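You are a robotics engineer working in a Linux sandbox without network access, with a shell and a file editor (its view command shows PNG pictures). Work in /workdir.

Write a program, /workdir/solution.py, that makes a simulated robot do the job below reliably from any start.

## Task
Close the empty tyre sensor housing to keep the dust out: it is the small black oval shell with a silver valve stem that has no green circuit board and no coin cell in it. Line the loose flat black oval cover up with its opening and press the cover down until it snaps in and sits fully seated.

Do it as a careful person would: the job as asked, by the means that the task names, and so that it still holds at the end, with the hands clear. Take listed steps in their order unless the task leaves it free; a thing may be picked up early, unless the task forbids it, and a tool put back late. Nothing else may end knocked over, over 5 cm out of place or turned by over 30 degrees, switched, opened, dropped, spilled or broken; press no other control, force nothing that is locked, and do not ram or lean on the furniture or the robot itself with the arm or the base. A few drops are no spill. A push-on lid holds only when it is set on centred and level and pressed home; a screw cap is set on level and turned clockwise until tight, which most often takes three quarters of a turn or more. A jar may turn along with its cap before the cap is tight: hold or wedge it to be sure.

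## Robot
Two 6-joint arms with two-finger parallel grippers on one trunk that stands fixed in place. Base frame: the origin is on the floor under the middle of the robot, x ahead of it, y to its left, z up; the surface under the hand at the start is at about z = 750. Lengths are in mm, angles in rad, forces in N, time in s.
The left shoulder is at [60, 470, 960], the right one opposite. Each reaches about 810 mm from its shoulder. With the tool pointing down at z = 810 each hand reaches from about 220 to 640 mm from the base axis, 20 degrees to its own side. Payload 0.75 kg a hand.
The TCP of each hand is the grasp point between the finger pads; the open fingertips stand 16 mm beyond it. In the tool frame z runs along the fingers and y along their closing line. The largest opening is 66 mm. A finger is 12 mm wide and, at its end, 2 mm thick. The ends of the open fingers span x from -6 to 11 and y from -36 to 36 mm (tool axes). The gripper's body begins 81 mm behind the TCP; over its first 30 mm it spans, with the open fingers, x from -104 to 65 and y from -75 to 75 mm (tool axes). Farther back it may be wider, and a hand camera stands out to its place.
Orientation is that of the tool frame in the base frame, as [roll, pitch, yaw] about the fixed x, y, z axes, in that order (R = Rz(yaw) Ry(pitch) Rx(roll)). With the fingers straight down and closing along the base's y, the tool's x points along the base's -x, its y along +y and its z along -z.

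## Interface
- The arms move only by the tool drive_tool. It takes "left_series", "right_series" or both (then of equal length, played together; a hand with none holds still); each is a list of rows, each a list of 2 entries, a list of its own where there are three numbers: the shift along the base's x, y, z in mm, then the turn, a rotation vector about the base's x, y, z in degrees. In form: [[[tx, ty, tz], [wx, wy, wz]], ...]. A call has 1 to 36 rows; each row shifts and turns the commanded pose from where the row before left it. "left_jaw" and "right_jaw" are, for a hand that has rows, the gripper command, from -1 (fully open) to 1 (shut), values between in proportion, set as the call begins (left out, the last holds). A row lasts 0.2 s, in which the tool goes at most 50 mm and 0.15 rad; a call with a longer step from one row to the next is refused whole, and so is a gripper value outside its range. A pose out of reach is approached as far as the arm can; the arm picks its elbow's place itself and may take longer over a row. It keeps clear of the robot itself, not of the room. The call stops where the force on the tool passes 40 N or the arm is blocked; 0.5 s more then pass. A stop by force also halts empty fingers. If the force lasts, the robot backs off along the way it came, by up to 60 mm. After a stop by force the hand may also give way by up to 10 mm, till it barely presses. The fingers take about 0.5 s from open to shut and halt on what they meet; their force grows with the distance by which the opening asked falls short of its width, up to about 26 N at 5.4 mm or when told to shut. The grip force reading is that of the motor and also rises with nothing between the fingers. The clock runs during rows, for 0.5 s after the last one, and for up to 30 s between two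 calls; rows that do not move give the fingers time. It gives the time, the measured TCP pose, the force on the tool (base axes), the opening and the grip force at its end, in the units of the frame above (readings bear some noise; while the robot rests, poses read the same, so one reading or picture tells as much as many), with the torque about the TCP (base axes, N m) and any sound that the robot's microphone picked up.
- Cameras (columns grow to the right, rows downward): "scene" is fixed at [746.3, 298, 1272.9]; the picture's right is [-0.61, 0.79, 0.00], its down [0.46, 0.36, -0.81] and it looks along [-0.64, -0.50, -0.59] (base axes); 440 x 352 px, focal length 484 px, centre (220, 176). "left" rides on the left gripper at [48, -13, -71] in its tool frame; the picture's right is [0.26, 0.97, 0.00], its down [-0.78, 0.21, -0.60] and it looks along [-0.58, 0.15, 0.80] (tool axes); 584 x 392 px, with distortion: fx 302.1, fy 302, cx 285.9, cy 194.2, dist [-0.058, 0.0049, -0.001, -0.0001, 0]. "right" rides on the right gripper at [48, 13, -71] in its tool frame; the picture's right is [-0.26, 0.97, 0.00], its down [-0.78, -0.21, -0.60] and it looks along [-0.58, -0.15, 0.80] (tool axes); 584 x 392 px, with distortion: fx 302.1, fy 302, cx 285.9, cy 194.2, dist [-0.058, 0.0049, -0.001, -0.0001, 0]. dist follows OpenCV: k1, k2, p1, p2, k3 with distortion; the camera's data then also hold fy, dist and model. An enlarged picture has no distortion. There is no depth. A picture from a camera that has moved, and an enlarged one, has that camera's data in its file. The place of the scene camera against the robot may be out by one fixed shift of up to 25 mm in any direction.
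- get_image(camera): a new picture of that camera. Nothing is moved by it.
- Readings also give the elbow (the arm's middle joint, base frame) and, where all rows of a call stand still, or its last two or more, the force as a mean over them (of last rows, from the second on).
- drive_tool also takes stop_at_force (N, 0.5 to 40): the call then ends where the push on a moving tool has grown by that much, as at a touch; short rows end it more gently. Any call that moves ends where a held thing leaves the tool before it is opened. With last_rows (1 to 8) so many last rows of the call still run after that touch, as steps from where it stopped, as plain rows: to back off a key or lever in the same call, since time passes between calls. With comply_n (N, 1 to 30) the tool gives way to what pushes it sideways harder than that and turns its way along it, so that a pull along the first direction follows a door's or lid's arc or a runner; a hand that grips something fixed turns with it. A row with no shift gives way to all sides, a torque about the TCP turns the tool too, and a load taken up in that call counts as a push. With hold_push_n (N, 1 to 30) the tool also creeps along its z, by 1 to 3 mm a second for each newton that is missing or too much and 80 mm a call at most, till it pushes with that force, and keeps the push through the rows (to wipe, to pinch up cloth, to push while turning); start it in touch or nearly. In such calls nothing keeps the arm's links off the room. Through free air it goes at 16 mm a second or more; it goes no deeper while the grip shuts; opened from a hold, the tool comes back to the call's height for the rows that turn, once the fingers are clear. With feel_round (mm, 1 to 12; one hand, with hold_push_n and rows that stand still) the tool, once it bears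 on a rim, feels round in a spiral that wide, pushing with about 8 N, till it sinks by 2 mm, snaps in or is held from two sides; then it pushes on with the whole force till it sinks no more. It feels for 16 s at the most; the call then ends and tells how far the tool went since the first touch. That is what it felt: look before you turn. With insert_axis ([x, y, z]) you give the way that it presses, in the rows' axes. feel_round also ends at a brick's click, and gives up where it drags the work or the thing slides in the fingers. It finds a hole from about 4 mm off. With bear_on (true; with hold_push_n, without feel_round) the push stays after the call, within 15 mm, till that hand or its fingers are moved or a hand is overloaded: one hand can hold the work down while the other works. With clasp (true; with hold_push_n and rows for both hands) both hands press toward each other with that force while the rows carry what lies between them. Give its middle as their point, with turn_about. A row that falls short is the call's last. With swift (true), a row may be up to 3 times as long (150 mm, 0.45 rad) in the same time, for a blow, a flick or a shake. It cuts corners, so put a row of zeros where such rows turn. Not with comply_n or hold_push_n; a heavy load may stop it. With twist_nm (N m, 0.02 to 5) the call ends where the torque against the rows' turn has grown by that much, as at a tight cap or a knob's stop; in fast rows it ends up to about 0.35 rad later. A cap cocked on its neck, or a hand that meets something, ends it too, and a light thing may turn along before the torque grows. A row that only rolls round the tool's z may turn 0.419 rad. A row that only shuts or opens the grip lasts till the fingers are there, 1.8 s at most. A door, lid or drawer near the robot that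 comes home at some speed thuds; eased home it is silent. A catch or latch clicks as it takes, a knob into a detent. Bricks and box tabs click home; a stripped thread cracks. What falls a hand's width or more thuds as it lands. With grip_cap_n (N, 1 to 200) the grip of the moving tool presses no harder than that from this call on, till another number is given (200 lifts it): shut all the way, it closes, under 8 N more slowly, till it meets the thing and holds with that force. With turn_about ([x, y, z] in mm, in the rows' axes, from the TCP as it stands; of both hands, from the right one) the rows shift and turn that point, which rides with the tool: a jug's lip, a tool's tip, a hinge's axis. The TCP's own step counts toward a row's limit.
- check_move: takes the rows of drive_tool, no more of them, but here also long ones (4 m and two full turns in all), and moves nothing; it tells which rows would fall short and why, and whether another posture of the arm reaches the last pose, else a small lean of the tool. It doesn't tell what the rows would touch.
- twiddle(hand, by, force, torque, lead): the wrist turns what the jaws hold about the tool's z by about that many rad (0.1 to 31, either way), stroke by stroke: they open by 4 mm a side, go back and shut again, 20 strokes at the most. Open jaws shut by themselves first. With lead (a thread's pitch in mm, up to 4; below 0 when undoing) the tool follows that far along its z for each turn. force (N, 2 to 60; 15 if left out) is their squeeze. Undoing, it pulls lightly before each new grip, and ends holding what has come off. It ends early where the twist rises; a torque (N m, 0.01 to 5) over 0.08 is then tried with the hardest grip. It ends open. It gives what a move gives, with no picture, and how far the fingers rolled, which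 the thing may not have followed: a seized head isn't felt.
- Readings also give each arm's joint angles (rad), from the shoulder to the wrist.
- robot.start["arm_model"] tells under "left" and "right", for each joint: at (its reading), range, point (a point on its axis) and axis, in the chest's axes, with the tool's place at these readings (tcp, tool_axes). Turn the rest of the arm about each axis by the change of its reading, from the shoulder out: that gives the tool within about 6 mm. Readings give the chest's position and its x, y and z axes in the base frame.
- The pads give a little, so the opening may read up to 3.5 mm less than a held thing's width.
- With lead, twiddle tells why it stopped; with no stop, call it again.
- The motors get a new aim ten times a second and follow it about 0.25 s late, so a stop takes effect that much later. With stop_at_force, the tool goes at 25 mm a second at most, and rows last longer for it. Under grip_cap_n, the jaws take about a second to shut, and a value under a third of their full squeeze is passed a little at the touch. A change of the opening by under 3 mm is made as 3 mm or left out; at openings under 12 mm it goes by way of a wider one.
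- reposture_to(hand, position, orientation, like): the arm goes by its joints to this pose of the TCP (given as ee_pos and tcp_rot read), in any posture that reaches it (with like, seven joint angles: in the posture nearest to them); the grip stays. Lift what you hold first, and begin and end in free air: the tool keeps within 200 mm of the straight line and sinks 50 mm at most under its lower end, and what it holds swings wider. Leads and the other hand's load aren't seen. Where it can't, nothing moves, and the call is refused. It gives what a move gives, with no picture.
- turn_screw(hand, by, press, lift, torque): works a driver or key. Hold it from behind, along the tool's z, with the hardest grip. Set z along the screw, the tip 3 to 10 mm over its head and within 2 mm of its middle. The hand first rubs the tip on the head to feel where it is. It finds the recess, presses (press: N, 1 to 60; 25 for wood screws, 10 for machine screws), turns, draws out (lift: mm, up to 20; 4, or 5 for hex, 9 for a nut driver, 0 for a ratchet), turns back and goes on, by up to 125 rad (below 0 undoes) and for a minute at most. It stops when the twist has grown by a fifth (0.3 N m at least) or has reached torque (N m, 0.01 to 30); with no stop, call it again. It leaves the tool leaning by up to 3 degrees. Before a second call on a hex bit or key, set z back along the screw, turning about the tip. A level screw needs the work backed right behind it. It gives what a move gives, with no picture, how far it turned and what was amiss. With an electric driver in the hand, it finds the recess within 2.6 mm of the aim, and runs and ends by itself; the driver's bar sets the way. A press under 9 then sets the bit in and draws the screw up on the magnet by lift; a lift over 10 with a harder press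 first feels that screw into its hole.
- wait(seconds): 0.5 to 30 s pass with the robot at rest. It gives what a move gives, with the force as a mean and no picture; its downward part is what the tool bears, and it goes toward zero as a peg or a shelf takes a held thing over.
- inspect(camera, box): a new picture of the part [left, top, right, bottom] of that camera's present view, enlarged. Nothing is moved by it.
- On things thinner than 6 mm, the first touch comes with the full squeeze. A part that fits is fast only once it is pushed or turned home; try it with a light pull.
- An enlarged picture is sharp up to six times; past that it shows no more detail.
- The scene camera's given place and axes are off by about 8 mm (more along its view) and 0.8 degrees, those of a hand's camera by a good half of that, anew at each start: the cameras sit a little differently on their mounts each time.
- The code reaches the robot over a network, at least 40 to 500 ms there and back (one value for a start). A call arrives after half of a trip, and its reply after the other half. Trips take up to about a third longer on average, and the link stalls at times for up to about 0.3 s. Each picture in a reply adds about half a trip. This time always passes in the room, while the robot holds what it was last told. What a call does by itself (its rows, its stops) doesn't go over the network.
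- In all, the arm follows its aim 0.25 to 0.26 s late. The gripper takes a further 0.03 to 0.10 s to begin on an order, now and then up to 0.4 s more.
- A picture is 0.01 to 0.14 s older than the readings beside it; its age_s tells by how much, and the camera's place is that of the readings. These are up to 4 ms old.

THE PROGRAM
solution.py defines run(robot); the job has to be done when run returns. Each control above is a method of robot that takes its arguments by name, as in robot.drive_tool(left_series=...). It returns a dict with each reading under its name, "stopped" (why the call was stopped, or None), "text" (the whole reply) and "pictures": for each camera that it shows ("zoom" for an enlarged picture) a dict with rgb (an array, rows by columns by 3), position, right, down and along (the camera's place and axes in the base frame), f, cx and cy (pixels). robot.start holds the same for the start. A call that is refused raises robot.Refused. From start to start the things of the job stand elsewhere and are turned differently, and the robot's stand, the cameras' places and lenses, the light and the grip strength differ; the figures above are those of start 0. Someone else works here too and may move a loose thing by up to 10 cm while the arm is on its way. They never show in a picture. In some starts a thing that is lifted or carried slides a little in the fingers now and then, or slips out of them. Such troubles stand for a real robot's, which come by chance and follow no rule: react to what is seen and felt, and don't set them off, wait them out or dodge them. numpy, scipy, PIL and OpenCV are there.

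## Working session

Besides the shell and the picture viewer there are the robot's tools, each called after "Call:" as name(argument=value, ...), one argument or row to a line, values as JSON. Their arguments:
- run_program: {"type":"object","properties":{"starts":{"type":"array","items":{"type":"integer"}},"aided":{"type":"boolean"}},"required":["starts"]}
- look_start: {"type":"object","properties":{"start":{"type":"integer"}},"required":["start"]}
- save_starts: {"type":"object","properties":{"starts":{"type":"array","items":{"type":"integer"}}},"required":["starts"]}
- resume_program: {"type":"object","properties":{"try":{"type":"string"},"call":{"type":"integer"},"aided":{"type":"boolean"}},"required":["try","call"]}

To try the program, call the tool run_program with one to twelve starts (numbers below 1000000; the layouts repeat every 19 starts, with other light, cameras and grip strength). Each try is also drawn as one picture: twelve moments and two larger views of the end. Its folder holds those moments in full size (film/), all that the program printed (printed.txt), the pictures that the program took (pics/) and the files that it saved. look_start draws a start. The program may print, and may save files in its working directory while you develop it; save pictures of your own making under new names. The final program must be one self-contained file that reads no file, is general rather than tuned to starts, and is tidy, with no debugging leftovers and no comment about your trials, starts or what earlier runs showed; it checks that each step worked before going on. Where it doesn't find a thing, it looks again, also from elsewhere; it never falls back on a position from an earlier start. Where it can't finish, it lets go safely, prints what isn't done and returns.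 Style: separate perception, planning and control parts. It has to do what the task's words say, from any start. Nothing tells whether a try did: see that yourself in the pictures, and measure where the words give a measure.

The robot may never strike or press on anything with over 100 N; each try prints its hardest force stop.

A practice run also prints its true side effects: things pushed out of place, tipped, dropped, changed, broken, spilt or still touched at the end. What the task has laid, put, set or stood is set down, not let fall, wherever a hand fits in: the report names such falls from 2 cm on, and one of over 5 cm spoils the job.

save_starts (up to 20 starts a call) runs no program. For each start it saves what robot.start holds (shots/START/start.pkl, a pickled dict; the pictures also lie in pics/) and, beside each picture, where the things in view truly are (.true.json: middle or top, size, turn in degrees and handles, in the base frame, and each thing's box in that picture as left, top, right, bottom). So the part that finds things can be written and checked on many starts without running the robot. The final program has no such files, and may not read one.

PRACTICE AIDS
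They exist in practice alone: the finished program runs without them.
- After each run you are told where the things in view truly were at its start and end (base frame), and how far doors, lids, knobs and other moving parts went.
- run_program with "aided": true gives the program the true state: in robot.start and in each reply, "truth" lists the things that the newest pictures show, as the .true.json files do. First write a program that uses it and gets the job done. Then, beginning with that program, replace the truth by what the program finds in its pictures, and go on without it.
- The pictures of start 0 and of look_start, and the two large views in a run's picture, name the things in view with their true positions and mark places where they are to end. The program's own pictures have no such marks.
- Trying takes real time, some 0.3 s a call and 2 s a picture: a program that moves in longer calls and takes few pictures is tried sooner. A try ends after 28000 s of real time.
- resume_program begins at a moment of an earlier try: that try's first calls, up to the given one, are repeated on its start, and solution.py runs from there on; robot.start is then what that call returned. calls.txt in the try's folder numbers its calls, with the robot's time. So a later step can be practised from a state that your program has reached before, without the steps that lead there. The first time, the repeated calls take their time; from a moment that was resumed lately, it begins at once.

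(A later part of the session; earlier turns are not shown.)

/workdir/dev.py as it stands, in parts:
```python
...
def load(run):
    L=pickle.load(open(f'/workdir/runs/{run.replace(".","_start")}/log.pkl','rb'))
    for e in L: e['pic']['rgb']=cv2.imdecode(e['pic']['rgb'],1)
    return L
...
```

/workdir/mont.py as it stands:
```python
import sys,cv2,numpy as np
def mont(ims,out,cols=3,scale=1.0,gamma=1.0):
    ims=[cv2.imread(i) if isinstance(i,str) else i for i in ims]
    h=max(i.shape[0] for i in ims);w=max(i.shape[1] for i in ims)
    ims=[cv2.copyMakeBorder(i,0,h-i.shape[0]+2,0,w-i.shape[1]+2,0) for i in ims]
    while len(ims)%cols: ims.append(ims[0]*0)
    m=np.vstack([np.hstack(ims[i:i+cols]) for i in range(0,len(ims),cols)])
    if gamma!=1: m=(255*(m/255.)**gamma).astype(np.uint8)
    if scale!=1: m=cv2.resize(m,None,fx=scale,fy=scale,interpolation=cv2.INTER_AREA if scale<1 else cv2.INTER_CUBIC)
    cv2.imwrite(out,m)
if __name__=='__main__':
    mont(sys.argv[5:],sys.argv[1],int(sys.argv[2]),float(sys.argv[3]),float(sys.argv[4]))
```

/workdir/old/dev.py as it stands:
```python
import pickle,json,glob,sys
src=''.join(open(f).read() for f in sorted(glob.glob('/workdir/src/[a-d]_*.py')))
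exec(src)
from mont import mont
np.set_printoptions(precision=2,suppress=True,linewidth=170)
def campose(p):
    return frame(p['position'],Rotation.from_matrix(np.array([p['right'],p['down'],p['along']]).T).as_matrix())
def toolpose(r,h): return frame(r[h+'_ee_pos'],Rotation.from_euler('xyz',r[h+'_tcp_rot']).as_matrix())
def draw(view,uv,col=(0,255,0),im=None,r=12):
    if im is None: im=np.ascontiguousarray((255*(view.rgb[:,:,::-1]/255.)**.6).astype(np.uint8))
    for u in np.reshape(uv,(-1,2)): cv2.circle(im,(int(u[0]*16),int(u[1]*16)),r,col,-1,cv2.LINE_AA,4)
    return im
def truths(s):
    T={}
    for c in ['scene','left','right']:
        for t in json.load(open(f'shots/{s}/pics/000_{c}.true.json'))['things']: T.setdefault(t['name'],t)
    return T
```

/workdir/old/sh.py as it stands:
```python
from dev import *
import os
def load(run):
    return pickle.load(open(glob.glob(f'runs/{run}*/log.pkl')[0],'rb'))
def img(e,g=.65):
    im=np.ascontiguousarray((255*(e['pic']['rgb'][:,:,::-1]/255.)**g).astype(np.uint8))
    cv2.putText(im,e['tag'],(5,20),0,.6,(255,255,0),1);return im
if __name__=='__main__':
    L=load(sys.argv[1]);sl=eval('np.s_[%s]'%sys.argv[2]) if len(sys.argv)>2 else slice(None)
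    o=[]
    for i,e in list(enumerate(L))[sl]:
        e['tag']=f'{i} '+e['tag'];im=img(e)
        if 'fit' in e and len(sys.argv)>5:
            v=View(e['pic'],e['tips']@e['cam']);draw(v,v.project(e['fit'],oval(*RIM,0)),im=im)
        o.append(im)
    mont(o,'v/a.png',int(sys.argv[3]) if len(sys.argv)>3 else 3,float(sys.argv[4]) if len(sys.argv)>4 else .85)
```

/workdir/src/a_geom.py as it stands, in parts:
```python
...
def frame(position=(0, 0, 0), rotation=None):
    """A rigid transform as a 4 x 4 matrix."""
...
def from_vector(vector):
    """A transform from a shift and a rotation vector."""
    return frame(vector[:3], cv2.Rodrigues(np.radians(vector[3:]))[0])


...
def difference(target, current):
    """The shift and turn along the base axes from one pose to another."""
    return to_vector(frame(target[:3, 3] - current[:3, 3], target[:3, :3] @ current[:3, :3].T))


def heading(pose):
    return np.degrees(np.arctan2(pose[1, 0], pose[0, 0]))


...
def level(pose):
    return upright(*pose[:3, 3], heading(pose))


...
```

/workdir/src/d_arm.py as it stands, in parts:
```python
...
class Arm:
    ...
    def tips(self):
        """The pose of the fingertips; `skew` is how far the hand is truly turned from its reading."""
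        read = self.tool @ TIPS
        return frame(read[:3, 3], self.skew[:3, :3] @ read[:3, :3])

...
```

```bash
cd /workdir && cat src/c_plan.py src/d_arm.py
```

```text
# ---------------------------------------------------------------- planning

REACH = 560.0           # of the wrist from the shoulder's axis, as far as the arm is steady
WRIST_LENGTH = 216.0    # from the wrist to the fingertips
GRIP_PLACE = 18.5       # the cover is held this far from its middle, which keeps the fingers off the stem
RELEASE_GAP = 6.0       # between the fingertips and the rim, while the cover is lined up
CARRY_HEIGHT = 42.0     # of the fingertips over the table: clear of the stem, yet a short fall
TRANSIT_HEIGHT = 110.0


def toward(pose, shoulder):
    """The level direction from a pose to a shoulder."""
    return (shoulder[:3, 3] - pose[:3, 3]) * [1, 1, 0] / span(pose, shoulder)


def facing(pose, shoulder):
    return aligned(pose, toward(pose, shoulder))


def overreach(part, shoulder):
    """How far a part lies beyond where an upright hand can hold its nearer end."""
    return span(facing(part, shoulder) @ shift(GRIP_PLACE) @ inverse(TIPS), shoulder) - REACH


def leaning(tips, shoulder, way=(0, 0, 0)):
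    """A pose of the fingertips, leant toward the shoulder as far as the arm needs to reach it and go on by `way`."""
    wrist = tips @ shift(z=WRIST_LENGTH) @ inverse(TIPS)
    beyond = max(span(wrist, shoulder), span(shift(*way) @ wrist, shoulder), REACH) - REACH
    by_leaning, inward = min(beyond, WRIST_LENGTH / 2), toward(tips, shoulder)
    lean = turn(np.cross(Z, inward), np.degrees(np.arcsin(by_leaning / WRIST_LENGTH)))
    return frame(tips[:3, 3] + inward * (beyond - by_leaning), lean[:3, :3] @ tips[:3, :3])


def clearance(housing, cover):
    """The gap between the housing with its stem, and a cover with room for the fingers beside it."""
    stem = np.linspace(STEM[[0, 4]], STEM[[2, 6]], 6).reshape(-1, 3)
    taken = apply(inverse(level(cover)) @ housing, np.vstack([oval(*HOUSING.outline), stem]))
    return oval_distance(taken, COVER.outline[0], 55, 10).min()


def finger_room(housing, pose):
    """How far the housing and its stem stay from the ground that the fingers sweep as they shut at a pose."""
    swept = apply(inverse(housing) @ pose, [(x, y, 0) for x in (-6, 0, 6) for y in (-26, -20, -14, 14, 20, 26)])
    from_stem = oval_distance(swept - STEM.mean(axis=0), *np.ptp(STEM, axis=0)[:2], 0) - 3
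    return min(oval_distance(swept, *HOUSING.outline).min(), from_stem.min())


def grip_place(housing, cover):
    """How far along a cover that lies on or by the housing the fingers can take it; None if they have no room."""
    place = max(range(-22, 23, 2), key=lambda x: min(finger_room(housing, cover @ shift(x)), 10) - 0.05 * abs(x))
    below = inverse(cover) @ housing
    if finger_room(housing, cover @ shift(place)) > 3:
        return place
    if oval_distance(inverse(below)[:3, 3], *HOUSING.outline) > 0:
        return None
    in_line = abs(below[1, 0]) < 0.25
    return below[0, 3] - np.copysign(GRIP_PLACE, below[0, 3]) if in_line else place


def shove(housing, cover):
    """For a cover alongside the housing, the spot behind it and the way by which to push it past the housing's end."""
    along, across = -np.sign((inverse(cover) @ housing)[:2, 3])
    return (-41 * along, 5 * across, 0), 45 * along * cover[:3, 0]


def way_in(part, shoulder):
    """The way by which a part has to be drawn for an arm to work on it; none if it is near enough."""
    beyond = overreach(part, shoulder)
    return toward(part, shoulder) * (beyond + 10) * (beyond > 12)


def closing_effort(housing, cover, shoulder):
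    """How ill an arm is placed to close the housing: the way to draw it, and tolls for a handover and a crowd."""
    way = way_in(housing, shoulder)
    crowded = way.any() and clearance(shift(*way) @ housing, cover) < 10
    return np.linalg.norm(way) + 8 * (overreach(cover, shoulder) > 20) + 40 * crowded


def free_spot(housing, margin, shoulders, near):
    """A place for the cover in front of the robot that these arms reach and that is `margin` clear of the housing."""
    def cost(spot):
        beyond = max(overreach(spot, shoulder) for shoulder in shoulders)
        return 2 * max(beyond + 10, 0) + 2 * max(margin - clearance(housing, spot), 0) + 0.02 * span(spot, near)

    return min((upright(x, y, TABLE_HEIGHT + COVER.height, 90) for x in (335, 355, 375, 395) for y in range(-320, 321, 10)),
               key=cost)


def hovering(housing, held, gap):
    """The pose of the fingertips in which the held cover is lined up, and it and they are `gap` over the rim."""
    tips = housing @ shift(z=COVER.height) @ inverse(held)
    lowest = apply(tips, [(x, y, 0) for x in (-6, 6) for y in (-15, 15)])[:, 2].min()
    return shift(z=gap + max(housing[2, 3] - lowest, 0)) @ tips


def misalignment(cover, housing):
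    """How far a cover is out of line with the opening: along its length, and sideways at its worse end."""
    ends = apply(inverse(housing) @ cover, np.outer([-30, 30], X))
    return abs(ends[:, 0].mean()), np.abs(ends[:, 1]).max()


def carry_path(start, goal):
    """A level way that keeps to the robot's side of the table, and turns only in its last leg."""
    corner = start.copy()
    corner[:3, 3] = min(start[0, 3], goal[0, 3]), goal[1, 3], goal[2, 3]
    return [corner, goal]


# ---------------------------------------------------------------- control

JOINTS = [0, 1, 3, 4, 5, 6]
STILL = [[0.0, 0.0, 0.0], [0.0, 0.0, 0.0]]


class Setback(Exception):
    """A step didn't work, so the job has to begin anew from what can be seen."""


class Linkage:
    """The kinematics of one arm."""

    def __init__(self, start, side):
        model = start["arm_model"][side]
        chest = frame(start["chest position"], np.array(start["chest axes"]).T)
        self.rest = np.array(model["at"])[JOINTS]
        self.points = apply(chest, np.array(model["point"])[JOINTS])
        self.axes = np.array(model["axis"])[JOINTS] @ chest[:3, :3].T
        self.axes /= np.linalg.norm(self.axes, axis=1, keepdims=True)
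        rotation = Rotation.from_matrix(chest[:3, :3] @ np.array(model["tool_axes"]).T).as_matrix()
        self.tool = frame(apply(chest, model["tcp"]), rotation)

    def forward(self, joints):
        """The tool's pose, and how it shifts and turns for each rad of each joint."""
        pose, axes, points = frame(), [], []
        for axis, point, angle in zip(self.axes, self.points, joints - self.rest):
            axes.append(pose[:3, :3] @ axis)
            points.append(apply(pose, point))
            rotation = cv2.Rodrigues(axis * angle)[0]
            pose = pose @ frame(point - rotation @ point, rotation)
        pose = pose @ self.tool
        return pose, np.vstack([np.cross(axes, pose[:3, 3] - np.array(points)).T, np.degrees(axes).T])

    def joints_for(self, pose, joints):
        """The joint angles near `joints` that come closest to a pose."""
        weights = np.array([1, 1, 1, 3.5, 3.5, 3.5])
        for _ in range(60):
            reached, jacobian = self.forward(joints)
            error, jacobian = difference(pose, reached) * weights, jacobian * weights[:, None]
            if np.abs(error).max() < 1e-3:
                break
            step = np.linalg.solve(jacobian.T @ jacobian + 4 * np.eye(6), jacobian.T @ error)
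            joints = joints + step * min(1.0, 0.4 / np.abs(step).max())
        return joints


class Arm:
    """Moves one hand to poses of the frame between its fingertips, in spite of sag and friction."""

    # How far each joint's command has to lead before the joint moves, how far it sags (rad), and its N mm per rad.
    FRICTION = np.array([2, 17, 7, 2, 3, 2]) * 1e-3
    SAG = np.array([0, -24, -8, 0, 0, 0]) * 1e-3
    STIFFNESS = np.array([43, 220, 260, 20, 37, 10]) * 1e3

    def __init__(self, robot, side):
        self.robot, self.side = robot, side
        self.linkage = Linkage(robot.start, side)
        self.shoulder = frame(self.linkage.points[1])
        self.skew = frame()
        self.bias = self.SAG.copy()
        self.heard = ""
        self.read(robot.start)
        self.command = self.tool

    def read(self, reply):
        self.reply = reply
        rotation = Rotation.from_euler("xyz", reply[self.side + "_tcp_rot"]).as_matrix()
        self.tool = frame(reply[self.side + "_ee_pos"], rotation)
        self.opening = reply[self.side + "_opening"]
        self.joints = self.linkage.joints_for(self.tool, np.array(reply[self.side + "_joint angles"])[JOINTS])

    def check(self, reply):
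        """Take in the reply to a move, and raise a setback if the move was stopped."""
        self.read(reply)
        self.heard += "".join(line for line in reply["text"].splitlines() if line.startswith("heard"))
        if reply["stopped"]:
            self.command = self.tool
            raise Setback(f"the {self.side} arm {reply['stopped']}")

    @property
    def tips(self):
        """The pose of the fingertips; `skew` is how far the hand is truly turned from its reading."""
        read = self.tool @ TIPS
        return frame(read[:3, 3], self.skew[:3, :3] @ read[:3, :3])

    def tool_for(self, tips):
        return frame(tips[:3, 3], self.skew[:3, :3].T @ tips[:3, :3]) @ inverse(TIPS)

    def level_by(self, pose, weight):
        """Correct the skew by the measured pose of a thing that lies level; gives its pose afterwards."""
        seen = inverse(self.tips) @ pose
        self.skew = from_vector(weight * difference(level(pose), pose)) @ self.skew
        return level(self.tips @ seen)

    def anchor(self):
        """Make the commanded pose known exactly, with the hand staying about where it is. Only in free air."""
        command = self.linkage.forward(self.joints + self.bias)[0]
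        orientation = Rotation.from_matrix(command[:3, :3]).as_euler("xyz")
        try:
            reply = self.robot.reposture_to(hand=self.side, position=list(command[:3, 3]), orientation=list(orientation),
                                            like=self.reply[self.side + "_joint angles"])
        except self.robot.Refused:
            return
        self.command = command
        self.check(reply)

    def jacobian(self):
        """How the fingertips shift and turn for each rad of each joint."""
        jacobian = self.linkage.forward(self.joints)[1]
        jacobian[:3] += np.cross(np.radians(jacobian[3:]).T, self.tips[:3, 3] - self.tool[:3, 3]).T
        return jacobian

    def drive(self, rows, opening=None, **options):
        options[self.side + "_series"] = rows
        if opening is not None:
            options[self.side + "_jaw"] = float(np.clip(1 - 2 * opening / FULL_OPENING, -1, 1))
        self.check(self.robot.drive_tool(**options))

    def glide(self, commands, opening=None):
        """Take the commanded pose along straight lines through the given poses."""
        rows = []
        for command in commands:
            step = difference(command, self.command)
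            count = int(np.ceil(max(np.linalg.norm(step[:3]) / 40, np.linalg.norm(step[3:]) / 8, 1)))
            rows += [[list(step[:3] / count), list(step[3:] / count)]] * count
            self.command = command
        rows.append(STILL)
        for first in range(0, len(rows), 36):
            self.drive(rows[first:first + 36], opening)

    def push_joints(self, change, opening=None):
        """Turn the joints by `change`, leading each through its friction, and learn from the outcome."""
        goal = self.joints + change
        lead = self.bias + self.FRICTION * np.clip(change / np.array([0.3, 0.3, 0.3, 1, 1, 1]) * 1e3, -1, 1)
        way = [goal] if np.abs(change).max() < 0.02 else [self.joints, goal]
        if abs(change[5]) > 2:
            way.insert(1, goal - change / 2)
        self.glide([self.linkage.forward(joints + lead)[0] for joints in way], opening)
        self.bias += np.clip(0.7 * (goal - self.joints), -0.01, 0.01)

    def change_for(self, tips):
        """How the joints have to turn to reach a pose, with the wrist's roll kept inside its range."""
        goal = self.linkage.joints_for(self.tool_for(tips), self.joints)
        goal[5] = (goal[5] + np.pi) % (2 * np.pi) - np.pi
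        return goal - self.joints

    def travel(self, tips, opening=None):
        """Go to within a few mm of a pose."""
        self.push_joints(self.change_for(tips), opening)
        if np.linalg.norm(difference(tips, self.tips)[:3]) > 20:
            raise Setback(f"the {self.side} arm fell short")

    def relax(self):
        """Take the lead off the joints, so that they don't creep on."""
        self.push_joints(np.zeros(6))

    def nudge(self, tips):
        """Shift the command by part of a small error, sparing the sticky shoulder.

        The arm ignores very small changes of its command, so the way there includes a slight twist of the wrist.
        """
        weights = np.array([10, 10, 3, 2.6, 2.6, 9])
        slope = self.jacobian() * weights[:, None] * [1, 0, 1, 1, 1, 1]
        error = difference(tips, self.tips) * weights
        change = np.linalg.solve(slope.T @ slope + 1e4 * np.eye(6), slope.T @ error)
        command = self.linkage.forward(self.linkage.joints_for(self.command, self.joints) + 0.55 * change)[0]
        self.glide([command @ turn(Z, 1.2), command])

    def settle(self, tips, sideways, height, degrees):
        """Go to a pose, then nudge until it is met within the given tolerances."""
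        if np.linalg.norm(difference(tips, self.tips)[:3]) > 5:
            self.travel(shift(z=2) @ tips)
            self.relax()
        for _ in range(30):
            error = difference(tips, self.tips)
            if np.hypot(*error[:2]) < sideways and abs(error[2]) < height and abs(error[5]) < degrees:
                return
            self.nudge(tips)
        raise Setback(f"the {self.side} arm would not settle")

    def grip(self, opening, force=200):
        self.drive([STILL], opening, grip_cap_n=force)
        self.drive([STILL] * 2)

    def touch(self, slide=(0, 0, 0)):
        """Creep along the fingers until they bear lightly on something, while sliding by the given way."""
        rows = int(np.clip(np.linalg.norm(slide) / 4, 5, 18))
        self.drive([[list(np.divide(slide, rows)), STILL[1]]] * rows + [STILL] * 5, hold_push_n=3)
        self.command = self.linkage.forward(self.joints + self.bias + self.FRICTION * Y[[0, 1, 0, 0, 0, 0]] + self.strain(3))[0]

    def land(self):
        """Sink onto what lies 5 to 15 mm below. A short move down sets the joints' friction that way first."""
        self.travel(shift(z=-3) @ self.tips)
        self.touch()

    def strain(self, force):
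        """How far the joints' commands have to lead for the fingertips to press straight down with a force."""
        return -force * self.jacobian()[2] / self.STIFFNESS

    def press_harder(self, force):
        """Add to the force with which the fingertips bear down, without dragging them sideways."""
        commanded = self.linkage.joints_for(self.command, self.joints)
        self.glide([self.linkage.forward(commanded + self.strain(force))[0]])

    def rise(self, height):
        """Go straight up until the fingertips are about `height` over the table."""
        for _ in range(3):
            missing = TABLE_HEIGHT + height - self.tips[2, 3]
            if missing > 0.08 * height:
                self.travel(leaning(shift(z=missing) @ self.tips, self.shoulder))

    def withdraw(self):
        """Rise to carrying height from a touch or a stop, after which the commanded pose is only roughly known."""
        bias = self.bias.copy()
        self.push_joints(self.change_for(shift(z=max(TABLE_HEIGHT + CARRY_HEIGHT - self.tips[2, 3], 3)) @ self.tips))
        self.bias = bias
        self.anchor()
        self.rise(CARRY_HEIGHT)


class Hand(Arm):
    """An arm together with its camera; `held` is the cover's pose between the fingertips while they hold it."""

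    def __init__(self, robot, side):
        super().__init__(robot, side)
        self.start_picture = robot.start["pictures"][side]
        self.mount = inverse(self.tips) @ camera_pose(self.start_picture)
        self.held = None

    def pinch(self):
        """Shut the fingers, gently at first so that a flat thing doesn't tip up; gives by how much it is wider than the cover."""
        for _ in range(3):
            self.grip(0, 7)
            if self.opening < COVER.outline[1] + 1:
                break
        if self.opening < HOUSING.outline[1] + 2:
            self.grip(0)
        return self.opening + PAD_GIVE - COVER.outline[1]

    def picture(self):
        return self.robot.get_image(camera=self.side)["pictures"][self.side]

    def view(self, picture):
        return View(picture, self.tips @ self.mount).without(self.tips, *finger_bodies(self.opening))

    def past_cover(self, view):
        """A view with the held cover, if any, masked out."""
        return view if self.held is None else view.without(self.tips @ self.held, hull_of(COVER, 0.3))

    def close_up(self, margin, *poses):
        """An enlarged view of the parts at these poses and of `margin` round them."""
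        whole = View(self.start_picture, self.tips @ self.mount)
        outline = oval(*np.add(HOUSING.outline, [2 * margin, 2 * margin, margin]))
        pixels = np.vstack([whole.project(pose, outline) for pose in poses])
        box = np.r_[np.clip(pixels.min(axis=0), 0, whole.size - 30), np.clip(pixels.max(axis=0), 30, whole.size)]
        return self.view(self.robot.inspect(camera=self.side, box=[int(side) for side in box])["pictures"]["zoom"])
```

```bash
cd /workdir && cat src/e_job.py; cat x1.py xlib.py mk.sh lg.sh
```

```text
# ---------------------------------------------------------------- the job

class Job:
    """The steps of the job; one hand works at a time while the other is parked."""

    LOOKOUTS = [(250, 110), (360, 120), (300, 20), (400, 220), (220, 220)]

    def __init__(self, robot):
        self.hands = [Hand(robot, "left"), Hand(robot, "right")]
        self.hand = self.hands[0]
        self.poses = {}
        self.rim = None
        self.drawn = np.zeros(3)
        self.closed = False

    # ---- moving between places

    def prepare(self):
        for hand in self.hands:
            hand.anchor()
            self.park(hand)
            hand.mount = locate_camera([hand.start_picture, hand.picture()], hand.mount, hand.opening)

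    def park(self, hand):
        self.go_high(hand, upright(250, np.copysign(380, hand.shoulder[1, 3]), 950, 180))

    def go_high(self, hand, tips):
        """Go to a pose well over the table with the empty hand wide open; its skew is unknown there."""
        hand.rise(TRANSIT_HEIGHT)
        hand.skew = frame()
        hand.travel(leaning(tips, hand.shoulder), FULL_OPENING)

    def use(self, hand):
        if hand is not self.hand:
            self.park(self.hand)
        self.hand = hand

    def closer(self):
        """The hand that is to close the housing."""
        return min(self.hands, key=lambda hand: closing_effort(self.poses[HOUSING], self.poses[COVER], hand.shoulder))

    # ---- looking

    def pose(self, part):
        """A part's last measured pose, end for end if need be so that it points the same way as the hand."""
        return aligned(self.poses[part], self.hand.tips[:3, 0])

    def scan(self, wanted):
        """Look for the wanted parts from where the hand is; gives those that are still missing."""
        hand, missing = self.hand, list(wanted)
        for guess in search_ovals(hand.view(hand.picture()), shift(440, 0, TABLE_HEIGHT + 6), (200, 360), range(0, 180, 12), 2.0, 5):
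            view = hand.close_up(30, guess)
            for part in missing:
                pose = LOCATE[part](view, guess @ shift(z=part.height - 6), 14)
                if pose is not None:
                    self.poses[part] = level(pose)
                    missing.remove(part)
                    break
            if not missing:
                break
        return missing

    def survey(self):
        """Find the empty housing and the loose cover, from as many lookouts as it takes."""
        missing = [HOUSING, COVER]
        for x, y in self.LOOKOUTS:
            for hand in sorted(self.hands, key=lambda hand: hand is not self.hand):
                self.use(hand)
                self.go_high(hand, upright(x, np.copysign(y, hand.shoulder[1, 3]), 980, 180))
                missing = self.scan(missing)
                if not missing:
                    return
        raise Setback(f"the {missing[0].name} was not found")

    def sight(self, part, reach):
        """Measure a part from where the hand is, and level the hand by it if it is sure to lie level."""
        hand = self.hand
        view = hand.past_cover(hand.close_up(reach + 5, self.poses[part]))
        pose = LOCATE[part](view, self.poses[part], reach)
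        if pose is None:
            raise Setback(f"the {part.name} is not where it was")
        if part is HOUSING and hand.held is None:
            self.rim = learn_rim(view, pose)
        if part is not RESTING_COVER:
            pose = hand.level_by(pose, 1.0 if part is HOUSING or reach > 20 else 0.5)
        self.poses[part] = pose

    def go_over(self, part):
        above = facing(self.poses[part], self.hand.shoulder) @ shift(45, 0, TRANSIT_HEIGHT - part.height)
        self.go_high(self.hand, above)

    def overlook(self, part):
        """Go over a part with the empty hand and measure it from there."""
        self.go_over(part)
        self.sight(part, 40)

    # ---- sliding things with the shut fingertips

    def come_down(self, part, spot, way=(0, 0, 0)):
        """Come down toward a spot in a part's frame, measuring the part on the way, and shut the fingers."""
        hand = self.hand
        for height, reach in ((60, 15), (35, 8)):
            hand.travel(shift(z=height) @ leaning(level(self.pose(part) @ shift(*spot[:2])), hand.shoulder, way), 40)
            self.sight(part, reach)
        hand.grip(0)
        return level(self.pose(part) @ shift(*spot))

    def bear_on(self, place, way=(0, 0, 0)):
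        """Set the shut fingertips lightly on a place, leaning so that they can go on by `way`."""
        hand = self.hand
        hand.settle(shift(z=13) @ leaning(place, hand.shoulder, way), 1.2, 2.5, 1.5)
        hand.land()

    def slide(self, part, place, way):
        """Slide a part over the table by friction under the fingertips, and see where it has got to."""
        hand = self.hand
        self.bear_on(place, way)
        hand.touch(way)
        self.poses[part] = shift(*way) @ self.poses[part]
        hand.withdraw()
        hand.grip(40)

    def draw_nearer(self, part, spot):
        """Draw a part within the hand's reach if it isn't; gives the way that it went."""
        self.overlook(part)
        if not way_in(self.poses[part], self.hand.shoulder).any():
            return np.zeros(3)
        place = self.come_down(part, spot)
        before = self.poses[part]
        self.slide(part, place, way_in(before, self.hand.shoulder))
        self.sight(part, 30)
        return (self.poses[part] - before)[:3, 3] * [1, 1, 0]

    # ---- handling the cover

    def pick_up(self):
        """Take the cover from the table by its long edges, near the end that faces the hand's camera."""
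        hand = self.hand
        for height, reach in ((45, 15), (20, 8)):
            hand.travel(self.pose(COVER) @ shift(GRIP_PLACE, 0, height), 39)
            self.sight(COVER, reach)
        for _ in range(3):
            hand.settle(self.pose(COVER) @ shift(GRIP_PLACE, 0, 8), 0.8, 2, 0.5)
            self.sight(COVER, 4)
            if span(hand.tips, self.pose(COVER) @ shift(GRIP_PLACE)) < 1.5:
                break
        hand.land()
        self.sight(COVER, 4)
        if abs(hand.pinch()) > 0.9:
            hand.grip(36, 7)
            raise Setback("the fingers missed the cover")
        self.lift(self.pose(COVER))
        self.measure_hold()

    def take_off(self, place):
        """Take the cover from on or by the housing. Fingers that shut on the housing climb until they clear its rim."""
        hand = self.hand
        for height, reach in ((60, 20), (32, 10)):
            hand.travel(leaning(level(self.pose(RESTING_COVER)) @ shift(place, 0, height), hand.shoulder), 40)
            self.sight(RESTING_COVER, reach)
        self.bear_on(level(self.pose(RESTING_COVER)) @ shift(place))
        hand.touch()
        excess = hand.pinch()
        over_rim = shift(z=HOUSING.height) @ hand.tips
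        for _ in range(5):
            if excess < 0.9:
                break
            hand.grip(36, 7)
            hand.withdraw()
            hand.settle(shift(z=4) @ over_rim, 1.2, 2, 1.5)
            hand.settle(over_rim, 1.2, 0.3, 1.5)
            excess = hand.pinch()
            over_rim = shift(z=0.6) @ over_rim
        if not -5 < excess < 0.9:
            hand.grip(36, 7)
            raise Setback("the fingers missed the cover at the housing")
        self.lift(self.pose(RESTING_COVER))

    def lift(self, cover):
        hand = self.hand
        hand.held = shift((inverse(hand.tips) @ cover)[0, 3], 0, 2)
        hand.withdraw()

    def measure_hold(self):
        """Find how the cover sits in the fingers."""
        hand = self.hand
        pose = hand.tips @ hand.held
        view = hand.close_up(10, pose)
        pose, share = fit_cover(view, pose, [3, 0.5, 1, 1.5, 5, 2], (5, 3, 1.5, 0.7, 0.5))
        if share < 0.75:
            raise Setback("the cover sits badly in the fingers")
        hand.held = inverse(hand.tips) @ pose

    def holds_fast(self, view):
        """Whether the cover still sits in the fingers as it did."""
        return not has_slid(view.without(self.poses[HOUSING], hull_of(HOUSING, 1), STEM), self.hand.tips @ self.hand.held)

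    def carry(self, goal):
        """Take the held cover to carrying height over a pose."""
        hand = self.hand
        above = goal @ inverse(hand.held)
        above[2, 3] = TABLE_HEIGHT + CARRY_HEIGHT
        for pose in carry_path(hand.tips, above):
            hand.travel(leaning(pose, hand.shoulder))

    def put_down(self, margin, hands):
        """Lay the held cover on a spot that these hands reach, `margin` clear of the housing's last known place."""
        hand = self.hand
        spot = facing(free_spot(self.poses[HOUSING], margin, [each.shoulder for each in hands], hand.tips), hand.shoulder)
        self.carry(spot)
        hand.travel(spot @ shift(z=14) @ inverse(hand.held))
        hand.land()
        self.poses[COVER] = level(hand.tips @ hand.held)
        hand.held = None
        hand.grip(40)
        hand.withdraw()

    def fetch(self):
        """Bring the cover within the hand's reach if need be, and pick it up."""
        self.draw_nearer(COVER, (0, 0, 0))
        self.pick_up()

    def clear_housing(self):
        """If the cover has come to lie on the housing or too near it, get it away."""
        hand = self.hand
        for _ in range(3):
            self.go_over(HOUSING)
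            view = hand.close_up(75, self.poses[HOUSING])
            cover = locate_resting_cover(view, self.poses[HOUSING], 75)
            if cover is None:
                return
            housing = self.poses[HOUSING] = locate_covered_housing(view, cover, self.poses[HOUSING])
            if clearance(housing, cover) > 22:
                return
            cover = self.poses[RESTING_COVER] = facing(level(cover), hand.shoulder)
            hand.travel(leaning(cover @ shift(z=85), hand.shoulder))
            self.sight(RESTING_COVER, 30)
            place = grip_place(housing, cover)
            if place is not None:
                self.take_off(place)
                self.put_down(35, [hand])
                return
            spot, way = shove(housing, cover)
            self.slide(RESTING_COVER, self.come_down(RESTING_COVER, spot, way), way)

    # ---- closing the housing

    def hover(self, ahead, gap):
        """The pose of the fingertips with the held cover `gap` over the rim and `ahead` of the opening."""
        return leaning(hovering(self.pose(HOUSING) @ shift(-ahead), self.hand.held, gap), self.hand.shoulder)

    def watch(self):
        """Follow the housing's rim past the held cover's end; tells whether the cover still sits as it did."""
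        hand = self.hand
        view = hand.close_up(8, self.poses[HOUSING], hand.tips @ hand.held)
        if not self.holds_fast(view):
            return False
        housing = follow_rim(hand.past_cover(view), self.rim, self.poses[HOUSING], 4)
        if housing is not None:
            self.poses[HOUSING] = housing
        return True

    def lined_up(self):
        hand = self.hand
        along, across = misalignment(hand.tips @ hand.held, self.pose(HOUSING))
        return along < 0.8 and across < 0.6 and abs(hand.tips[2, 3] - self.hover(0, RELEASE_GAP)[2, 3]) < 2.5

    def descend(self):
        """From over the housing, line the cover up just over the opening; tells whether it stayed put in the fingers."""
        hand = self.hand
        for ahead, gap in ((12, 17), (2, 12)):
            hand.travel(self.hover(ahead, gap))
            if not self.watch():
                return False
        hand.relax()
        for count in range(1, 81):
            hand.nudge(self.hover(0.3, RELEASE_GAP))
            if self.lined_up() or count % 8 == 0:
                if not self.watch():
                    return False
                if self.lined_up():
                    return True
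        raise Setback("the cover would not line up")

    def line_up(self):
        """Carry the held cover to the housing and line it up."""
        hand = self.hand
        self.carry(facing(self.poses[HOUSING], hand.shoulder) @ shift(-35))
        self.sight(HOUSING, 30)
        for _ in range(4):
            hand.travel(self.hover(28, 22))
            if not self.holds_fast(hand.close_up(10, hand.tips @ hand.held)):
                self.measure_hold()
                hand.travel(self.hover(28, 22))
            self.sight(HOUSING, 10)
            if self.descend():
                return
            hand.travel(self.hover(0, 22))
        raise Setback("the cover keeps sliding in the fingers")

    def set_on(self):
        """Let the cover go, and check that it lies in line with the opening."""
        hand, housing = self.hand, self.pose(HOUSING)
        hand.held = None
        hand.grip(34)
        view = hand.close_up(7, housing)
        cover, share = fit_cover(view, housing @ shift(z=COVER.height), [2, 2, 0.1, 0.2, 0.2, 3], (3, 1.5, 0.7, 0.5))
        along, across = misalignment(cover, housing)
        note('   INSPECT',to_vector(inverse(housing)@cover),share,looks_plain(view,cover))
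        if share < 0.3 or along > 1.8 or across > 1.5 or not looks_plain(view, cover):
            raise Setback("the cover lies askew on the housing")

    def press(self):
        """Press on the cover's middle with the shut fingers, harder by steps, until it snaps in."""
        hand, middle = self.hand, self.pose(HOUSING) @ shift(z=COVER.height)
        hand.travel(shift(z=14) @ hand.tips)
        hand.travel(leaning(middle @ shift(z=20), hand.shoulder), 0)
        hand.heard = ""
        self.bear_on(middle)
        added = 0
        while added < 24 and not self.closed:
            hand.press_harder(3)
            added += 3
            self.closed = "snap" in hand.heard
        hand.press_harder(3)
        self.closed = "snap" in hand.heard
        hand.press_harder(-added - 3)
        hand.withdraw()
        if not self.closed:
            raise Setback("the cover did not snap in")

    def close_housing(self):
        if len(self.poses) > 1:
            self.use(self.closer())
            self.clear_housing()
        self.survey()
        closer = self.closer()
        if way_in(self.poses[HOUSING], closer.shoulder).any():
            self.use(closer)
            self.drawn += self.draw_nearer(HOUSING, (0, 0, -8))
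        if clearance(self.poses[HOUSING], self.poses[COVER]) < 10:
            raise Setback("the cover lies too near the housing")
        if overreach(self.poses[COVER], closer.shoulder) > 12:
            self.use(min(self.hands, key=lambda hand: overreach(self.poses[COVER], hand.shoulder)))
            self.fetch()
            self.put_down(35, self.hands)
        self.use(closer)
        self.drawn += self.draw_nearer(HOUSING, (0, 0, -8))
        self.fetch()
        self.line_up()
        self.set_on()
        self.press()

    def put_back(self):
        """Slide the closed housing back to where it was drawn from."""
        way, self.drawn = -self.drawn, np.zeros(3)
        if np.linalg.norm(way) > 20:
            self.slide(HOUSING, self.pose(HOUSING) @ shift(z=COVER.height), way)

    def recover(self):
        """Get the hand clear after a setback. A cover that is still held goes where no moved housing can be."""
        hand = self.hand
        hand.withdraw()
        if hand.held is not None and hand.opening > 20:
            self.put_down(135, [hand])
        hand.held = None
def run(robot):
  robot=Proxy(robot)
  try:
    j=Job(robot);j.prepare()
    for k in range(10):
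      try:
        if k: j.recover()
        if not j.closed: j.close_housing()
        j.put_back();break
      except Setback as e: print(str(e)[:70])
    else: j.recover()
    j.park(j.hand);print('closed',j.closed)
  except Exception as e: print(traceback.format_exc())
  finally: dump()

import pickle,time,inspect as _i,traceback
np.set_printoptions(precision=2,suppress=True,linewidth=190)
LOG=[]
DBG=open('dbg.txt','w')
def note(*a): print(*a,file=DBG,flush=True)
def where(): return '<'.join(f.function for f in _i.stack(0)[2:9] if f.function not in('close_up','run','w','sight','f','<module>','_run_code','_run_module_code','_run_module_as_main','run_path','close_housing','main'))[:40]
_view=Hand.view
def _logged_view(self,picture):
    v=_view(self,picture)
    ok,jpg=cv2.imencode('.png',picture['rgb'])
    LOG.append(dict(tag=where(),pic=dict(picture,rgb=jpg),tips=self.tips,tool=self.tool,cam=self.mount,opening=self.opening,side=self.side,held=self.held,truth=getattr(self.robot,'truth',None),fits=[],call=getattr(self.robot,'calls',0),skew=self.skew,poses={p.name:q for p,q in JOB[0].poses.items()} if JOB else {}))
    v.entry=LOG[-1];v.index=len(LOG)-1
    return v
Hand.view=_logged_view
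JOB=[]
_init=Job.__init__
def init(self,robot): _init(self,robot);JOB.append(self)
Job.__init__=init
def said(view,name,pose,q):
    if hasattr(view,'entry'):
        e=view.entry;e['fits'].append((name,pose))
        note(f"[{view.index}] c{e['call']} {e['side'][0]} {e['tag'][:18]} {name[:4]} {q} rel",to_vector(inverse(e['tips'])@pose),'abs',pose[:3,3].round(1),round(heading(pose),1),to_vector(inverse(level(pose))@pose)[3:5].round(1))
_fit=fit_cover
def fit_cover(view,*a,**k):
    pose,share=_fit(view,*a,**k)
    if _i.stack(0)[1].function not in('locate_cover','best_resting_fit','has_slid','<listcomp>'): said(view,'cover',pose,f'{share:.2f}')
    view.shares=getattr(view,'shares',[])+[round(float(share),2)]
    return pose,share
_lc=locate_cover
def locate_cover(view,*a,**k):
    pose=_lc(view,*a,**k)
    if pose is None: note(f'[{view.index}] no cover',view.shares)
    else: said(view,'cover',pose,max(view.shares))
    return pose
LOCATE[COVER]=locate_cover
_br=locate_resting_cover
def locate_resting_cover(view,*a,**k):
    pose=_br(view,*a,**k)
    if pose is None: note(f'[{view.index}] no resting cover')
    else: said(view,'cover',pose,'mark')
    return pose
LOCATE[RESTING_COVER]=locate_resting_cover
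_gp=grip_place
def grip_place(h,c):
    p=_gp(h,c);note('    grip_place',p,to_vector(inverse(h)@c),p is not None and finger_room(h,c@shift(p)));return p
_hs=has_slid
def has_slid(view,pose):
    r=_hs(view,pose)
    if r or view.shares[-2]<.85: note(f'[{view.index}] slid',r,view.shares)
    return r
_match=match_housing
def match_housing(view,*a,**k):
    pose,m,v=_match(view,*a,**k);said(view,'housing',pose,f'{m.sum()}/{v.sum()}');return pose,m,v
def spy(cls,name,after):
    f=getattr(cls,name)
    def w(self,*a,**k):
        t0=self.tips if hasattr(self,'tips') else None
        r=f(self,*a,**k);note('   ',name,*after(self,t0,r,a,k));return r
    setattr(cls,name,w)
_fr=follow_rim
def follow_rim(view,rim,guess,reach):
    p=_fr(view,rim,guess,reach);s=view.scores.copy();m=s.max();r,c=np.unravel_index(s.argmax(),s.shape);s[max(r-5,0):r+6,max(c-5,0):c+6]=0
    if p is not None: said(view,'housing',p,f'ncc {m:.2f}/{s.max():.2f} d {to_vector(inverse(guess)@p)[:2]}')
    else: note(f'[{view.index}] rim lost {m:.2f}/{s.max():.2f}')
    return p
spy(Arm,'press_harder',lambda s,t,r,a,k:(a[0],'moved',difference(s.tips,t),'z',round(s.tips[2,3],2),s.reply.get(s.side+'_wrist_force')))
spy(Arm,'touch',lambda s,t,r,a,k:('moved',difference(s.tips,t),'z',round(s.tips[2,3],2),s.reply.get(s.side+'_mean force')))
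spy(Arm,'grip',lambda s,t,r,a,k:(a[0],'->',s.opening,difference(s.tips,t)[:3]))
spy(Arm,'withdraw',lambda s,t,r,a,k:(round(s.tips[2,3]),difference(s.tips,t)))
spy(Arm,'travel',lambda s,t,r,a,k:(s.side[0],a[0][:3,3].round(),round(heading(a[0])),'err',difference(s.tips,a[0]).round(1)))
spy(Arm,'settle',lambda s,t,r,a,k:(s.robot.calls,difference(a[0],s.tips)))
_sinit=Setback.__init__
def sinit(self,*a): _sinit(self,*a);note('SETBACK',*a)
Setback.__init__=sinit
class Proxy:
    def __init__(s,r): s.r=r;s.start=r.start;s.Refused=r.Refused;s.truth=None;s.calls=0;s.last={}
    def __getattr__(s,n):
        def f(**k):
            a=getattr(s.r,n)(**k);s.calls+=1
            if a.get('truth'):
                s.truth=[t for t in a['truth'] if t['name'] in('sensor cover','empty sensor housing')]
                for t in s.truth:
                    d=(t['centre'],t['yaw'],t.get('tilt'),t['foot_top_z'])
                    o=s.last.get(t['name'])
                    if not o or (n in('inspect','get_image') and o!=d) or (t['name'][0]=='e' and o!=d): s.last[t['name']]=d;note('      truth',t['name'][-7:],*d)
            ex=[l for l in a['text'].split('\n') if l.startswith(('heard','stopped'))]
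            if ex or a['stopped']: note('   call',s.calls,n,ex,a['stopped'])
            return a
        return f
def dump(): pickle.dump(LOG,open('log.pkl','wb'))
STEPS=[]
_pj=Arm.push_joints
def push_joints(self,change,*a,**k):
    q0=self.joints.copy();t0=self.tips;_pj(self,change,*a,**k)
    STEPS.append(dict(side=self.side,q0=q0,change=change.copy(),qc=self.linkage.joints_for(self.command,self.joints),q=self.joints.copy(),who=_i.stack(0)[1].function,call=self.robot.calls,move=difference(self.tips,t0),z=self.tips[2,3]))
Arm.push_joints=push_joints
def dump(): pickle.dump(LOG,open('log.pkl','wb'));pickle.dump(STEPS,open('steps.pkl','wb'))
#!/bin/bash
cat src/[a-z]_*.py "$@" > solution.py
#!/bin/bash
# compact log
grep -vE "press_harder|withdraw|slid |truth r cover|^    travel" runs/${1/./_start}/dbg.txt | sed -E 's/np.float64//g; s/([0-9]\.[0-9]{2})[0-9]+/\1/g; s/ +/ /g' | cut -c1-${2:-170}
```

```bash
cd /workdir && cat dev.py sh.py; grep -nE "^\[(6[6-9]|7[0-9]|8[0-2])\]|SETBACK|truth r cover|truth housing" runs/045_start3/dbg.txt | tail -50 | cut -c1-200
```

```text
import pickle,json,glob,sys
src=''.join(open(f).read() for f in sorted(glob.glob('/workdir/src/[a-z]_*.py')))
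exec(src)
from mont import mont
np.set_printoptions(precision=2,suppress=True,linewidth=190)
def toolpose(r,h): return frame(r[h+'_ee_pos'],Rotation.from_euler('xyz',r[h+'_tcp_rot']).as_matrix())
def bgr(rgb,g=.65): return np.ascontiguousarray((255*(np.nan_to_num(rgb)[:,:,::-1]/255.)**g).astype(np.uint8))
def draw(view,uv,col=(0,255,0),im=None,r=12):
    if im is None: im=bgr(view.rgb)
    for u in np.reshape(uv,(-1,2)): cv2.circle(im,(int(u[0]*16),int(u[1]*16)),r,col,-1,cv2.LINE_AA,4)
    return im
def truths(s):
    T={}
    for c in ['scene','left','right']:
        for t in json.load(open(f'shots/{s}/pics/000_{c}.true.json'))['things']: T.setdefault(t['name'],t)
    return T
def load(run):
    L=pickle.load(open(f'/workdir/runs/{run.replace(".","_start")}/log.pkl','rb'))
    for e in L: e['pic']['rgb']=cv2.imdecode(e['pic']['rgb'],1)
    return L
def view_of(e):
    v=View(e['pic'],e['tips']@e['cam'])
    return v.without(e['tips'],*finger_bodies(e['opening']))
def label(im,t): cv2.putText(im,t,(5,20),0,.6,(255,255,0),1);return im
from dev import *
L=load(sys.argv[1]);sl=eval('np.r_[%s]'%sys.argv[2]) if len(sys.argv)>2 and sys.argv[2]!=':' else range(len(L))
o=[]
for i in sl:
    if i>=len(L): break
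    e=L[i];im=label(bgr(e['pic']['rgb']),f"{i} {e['side'][0]} {e['tag']}");v=view_of(e)
    for part,pose in e.get('fits',[]):
        if part=='cover': draw(v,v.project(pose,outline_points(COVER.outline,50)[0]),im=im,r=16)
        else: draw(v,v.project(pose,SPECKS),im=im,r=14,col=(255,255,0))
    o.append(im)
mont(o,'v/a.png',int(sys.argv[3]) if len(sys.argv)>3 else 4,float(sys.argv[4]) if len(sys.argv)>4 else .7)
2:      truth housing [376.0, -116.0, 763.0] 152.0 0 [750.0, 776.0]
3:      truth r cover [400.0, 100.0, 751.0] -90.0 0 [750.0, 753.0]
34:      truth r cover [400.0, 97.0, 793.0] -86.0 1 [791.0, 795.0]
37:SETBACK the left arm stopped in row 5 (left hand): the held thing left the tool; the commanded pose is now the measured one
42:      truth r cover [352.0, 61.0, 751.0] -98.0 0 [750.0, 753.0]
67:SETBACK the left arm stopped in row 4 (left hand): the held thing left the tool; the commanded pose is now the measured one
72:      truth r cover [354.0, 69.0, 751.0] -97.0 0 [750.0, 753.0]
95:      truth r cover [357.0, 66.0, 795.0] -98.0 1 [793.0, 797.0]
107:      truth r cover [335.0, 11.0, 751.0] -87.0 0 [750.0, 753.0]
126:      truth r cover [335.0, 11.0, 796.0] -90.0 1 [794.0, 798.0]
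130:      truth r cover [410.0, -128.0, 793.0] 155.0 1 [791.0, 795.0]
135:SETBACK DROPPED
139:      truth r cover [391.0, -99.0, 762.0] 161.0 3 [759.0, 765.0]
152:      truth housing [377.0, -115.0, 763.0] 153.0 0 [750.0, 776.0]
155:      truth housing [378.0, -112.0, 763.0] 153.0 0 [750.0, 776.0]
159:      truth housing [378.0, -115.0, 763.0] 161.0 0 [750.0, 776.0]
161:      truth housing [378.0, -116.0, 763.0] 161.0 0 [750.0, 776.0]
172:      truth r cover [399.0, -192.0, 751.0] -78.0 0 [750.0, 753.0]
193:      truth r cover [399.0, -192.0, 792.0] -79.0 1 [790.0, 793.0]
197:      truth r cover [410.0, -123.0, 790.0] 161.0 2 [787.0, 793.0]
200:      truth r cover [413.0, -107.0, 784.0] 160.0 2 [782.0, 786.0]
203:      truth r cover [398.0, -100.0, 779.0] 161.0 1 [777.0, 781.0]
206:      truth r cover [388.0, -98.0, 773.0] 161.0 1 [771.0, 774.0]
208:      truth r cover [384.0, -97.0, 767.0] 161.0 2 [765.0, 769.0]
210:      truth r cover [384.0, -98.0, 767.0] 161.0 2 [765.0, 769.0]
213:      truth r cover [384.0, -98.0, 764.0] 161.0 5 [762.0, 767.0]
216:SETBACK the cover lies askew on the housing
226:[66] c253 r take_off<clear_hou cove mark rel [  14.36   -3.15  -60.9    -0.     -0.14 -179.69] abs [380.3 -96.9 760.2] -27.0 [0. 0.]
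228:[67] c255 r take_off<clear_hou cove mark rel [ 15.88   0.51 -31.97   0.26   0.33 176.68] abs [382.6 -98.8 760.2] -30.0 [0. 0.]
255:      truth r cover [401.0, -205.0, 751.0] -78.0 0 [750.0, 753.0]
256:[69] c301 r scan<survey hous 76/87 rel [-109.62   -1.28 -229.92   -6.77    1.53  152.19] abs [ 361.1 -108.1  750.9] -27.4 [0.3 5.1]
257:[70] c302 r scan<survey cove 1.0 rel [-110.11  107.16 -242.17    0.79   -4.41  -86.81] abs [ 362.1 -216.5  737.9] 93.4 [ 3.1 -2.8]
259:[71] c304 r overlook<draw_near hous 67/87 rel [-53.88  -7.73 -95.47  -7.41   1.45 178.45] abs [ 371.6 -105.8  754.8] -28.8 [0.7 4.8]
262:[72] no cover [0.25, 0.0]
263:SETBACK the cover is not where it was
266:[73] c311 r clear_housing cove mark rel [ -82.56   86.06 -109.22   -0.06   -0.32  -64.09] abs [ 368.5 -204.8  749.5] 87.0 [0. 0.]
267:[73] c311 r clear_housing hous 74/87 rel [ -35.94   -5.64 -102.08    7.51   -1.37 -179.5 ] abs [ 372.  -102.   756.1] -28.6 [0.7 4.6]
269:[74] c313 r clear_housing cove mark rel [   3.3    26.53  -84.02    0.36    0.13 -177.01] abs [ 393.9 -207.5  749.5] 90.0 [0. 0.]
272:[75] c315 r take_off<clear_hou cove mark rel [  -3.47    2.26  -61.2     0.17   -0.15 -177.1 ] abs [ 396.7 -204.8  749.5] 93.0 [0. 0.]
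274:[76] c317 r take_off<clear_hou cove mark rel [ -0.24   0.55 -32.12   0.36  -0.32 179.92] abs [ 397.8 -206.3  749.5] 93.0 [0. 0.]
294:      truth r cover [398.0, -218.0, 751.0] -80.0 0 [750.0, 753.0]
295:[78] c345 r scan<survey hous 74/87 rel [-109.33   -1.73 -231.47   -7.12    1.86  152.41] abs [ 361.1 -108.1  750.8] -27.3 [0.2 5.1]
296:[79] c346 r scan<survey cove 1.0 rel [-104.17  118.2  -242.83   -0.18   -4.42  -87.57] abs [ 356.2 -228.   739.3] 92.4 [ 2.4 -3. ]
298:[80] c348 r overlook<draw_near hous 71/87 rel [-53.8   -8.72 -94.26  -6.65   2.18 178.2 ] abs [ 372.1 -105.8  754.7] -28.8 [1.  4.4]
301:[81] no cover [0.25, 0.0]
302:SETBACK the cover is not where it was
```

```bash
cd /workdir && cat > t30.py <<'EOF'
from dev import *
import os
def straighten(pose,tips):
    return level(frame(tips[:3,3]) @ from_vector(difference(level(pose),pose)) @ frame(-tips[:3,3]) @ pose)
rows=[]
for d in sorted(glob.glob('runs/04[0-5]_start*')):
    if not os.path.exists(d+'/log.pkl'): continue
    L=pickle.load(open(d+'/log.pkl','rb'))
    for e in L:
        if not e['tag'].startswith('scan') or not e['truth']: continue
        for n,p in e['fits']:
            if n!='cover': continue
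            t=[t for t in e['truth'] if t['name']=='sensor cover']
            if not t: continue
            c=np.array(t[0]['centre'])
            a=p[:3,3]-c;b=straighten(p,e['tips'])[:3,3]-c
            if np.hypot(*a[:2])<80: rows.append(np.r_[np.hypot(*a[:2]),a[2],np.hypot(*b[:2]),b[2]])
rows=np.array(rows);print(len(rows));print(np.percentile(np.abs(rows),[50,75,90,97,100],axis=0))
EOF
python3 t30.py
```

```text
80
[[ 15.38   3.34  13.14   3.24]
 [ 18.05   5.24  18.73   5.45]
 [ 22.41   8.72  54.53  19.71]
 [ 36.06  10.99  68.82  29.97]
 [ 43.04  13.06 108.54  67.19]]
```

```bash
cd /workdir && cat > t30.py <<'EOF'
from dev import *
import os
def straighten(pose,tips):
    return level(frame(tips[:3,3]) @ from_vector(difference(level(pose),pose)) @ frame(-tips[:3,3]) @ pose)
rows=[];r2=[]
for d in sorted(glob.glob('runs/04[0-5]_start*')):
    if not os.path.exists(d+'/log.pkl'): continue
    L=pickle.load(open(d+'/log.pkl','rb'))
    for e in L:
        if not e['tag'].startswith(('scan','overlook')) or not e['truth']: continue
        for n,p in e['fits']:
            if n!='housing': continue
            t=[t for t in e['truth'] if t['name']=='empty sensor housing']
            if not t: continue
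            c=np.array(t[0]['centre']);c=c+19.5*p[:3,1];c[2]=760.7
            a=p[:3,3]-c;b=straighten(p,e['tips'])[:3,3]-c
            dy=(heading(p)-t[0]['yaw']+90)%180-90
            if np.hypot(*a[:2])<45 and abs(dy)<12: (rows if e['tag'].startswith('scan') else r2).append(np.r_[np.hypot(*a[:2]),a[2],np.hypot(*b[:2]),b[2]])
for rows in (rows,r2):
  rows=np.array(rows);print(len(rows));print(np.percentile(np.abs(rows),[50,75,90,97,100],axis=0))
EOF
python3 t30.py
```

```text
96
[[14.89  4.99  6.77  1.91]
 [21.64  7.9  15.56  2.95]
 [27.65 10.65 21.22  4.09]
 [35.05 16.51 45.15 15.14]
 [43.79 20.56 49.03 24.55]]
65
[[ 6.82  2.8   4.5   1.34]
 [ 9.07  3.64  6.33  1.91]
 [14.03  4.94 10.21  3.25]
 [16.77  5.9  14.94  3.63]
 [17.22  6.01 15.2   4.2 ]]
```

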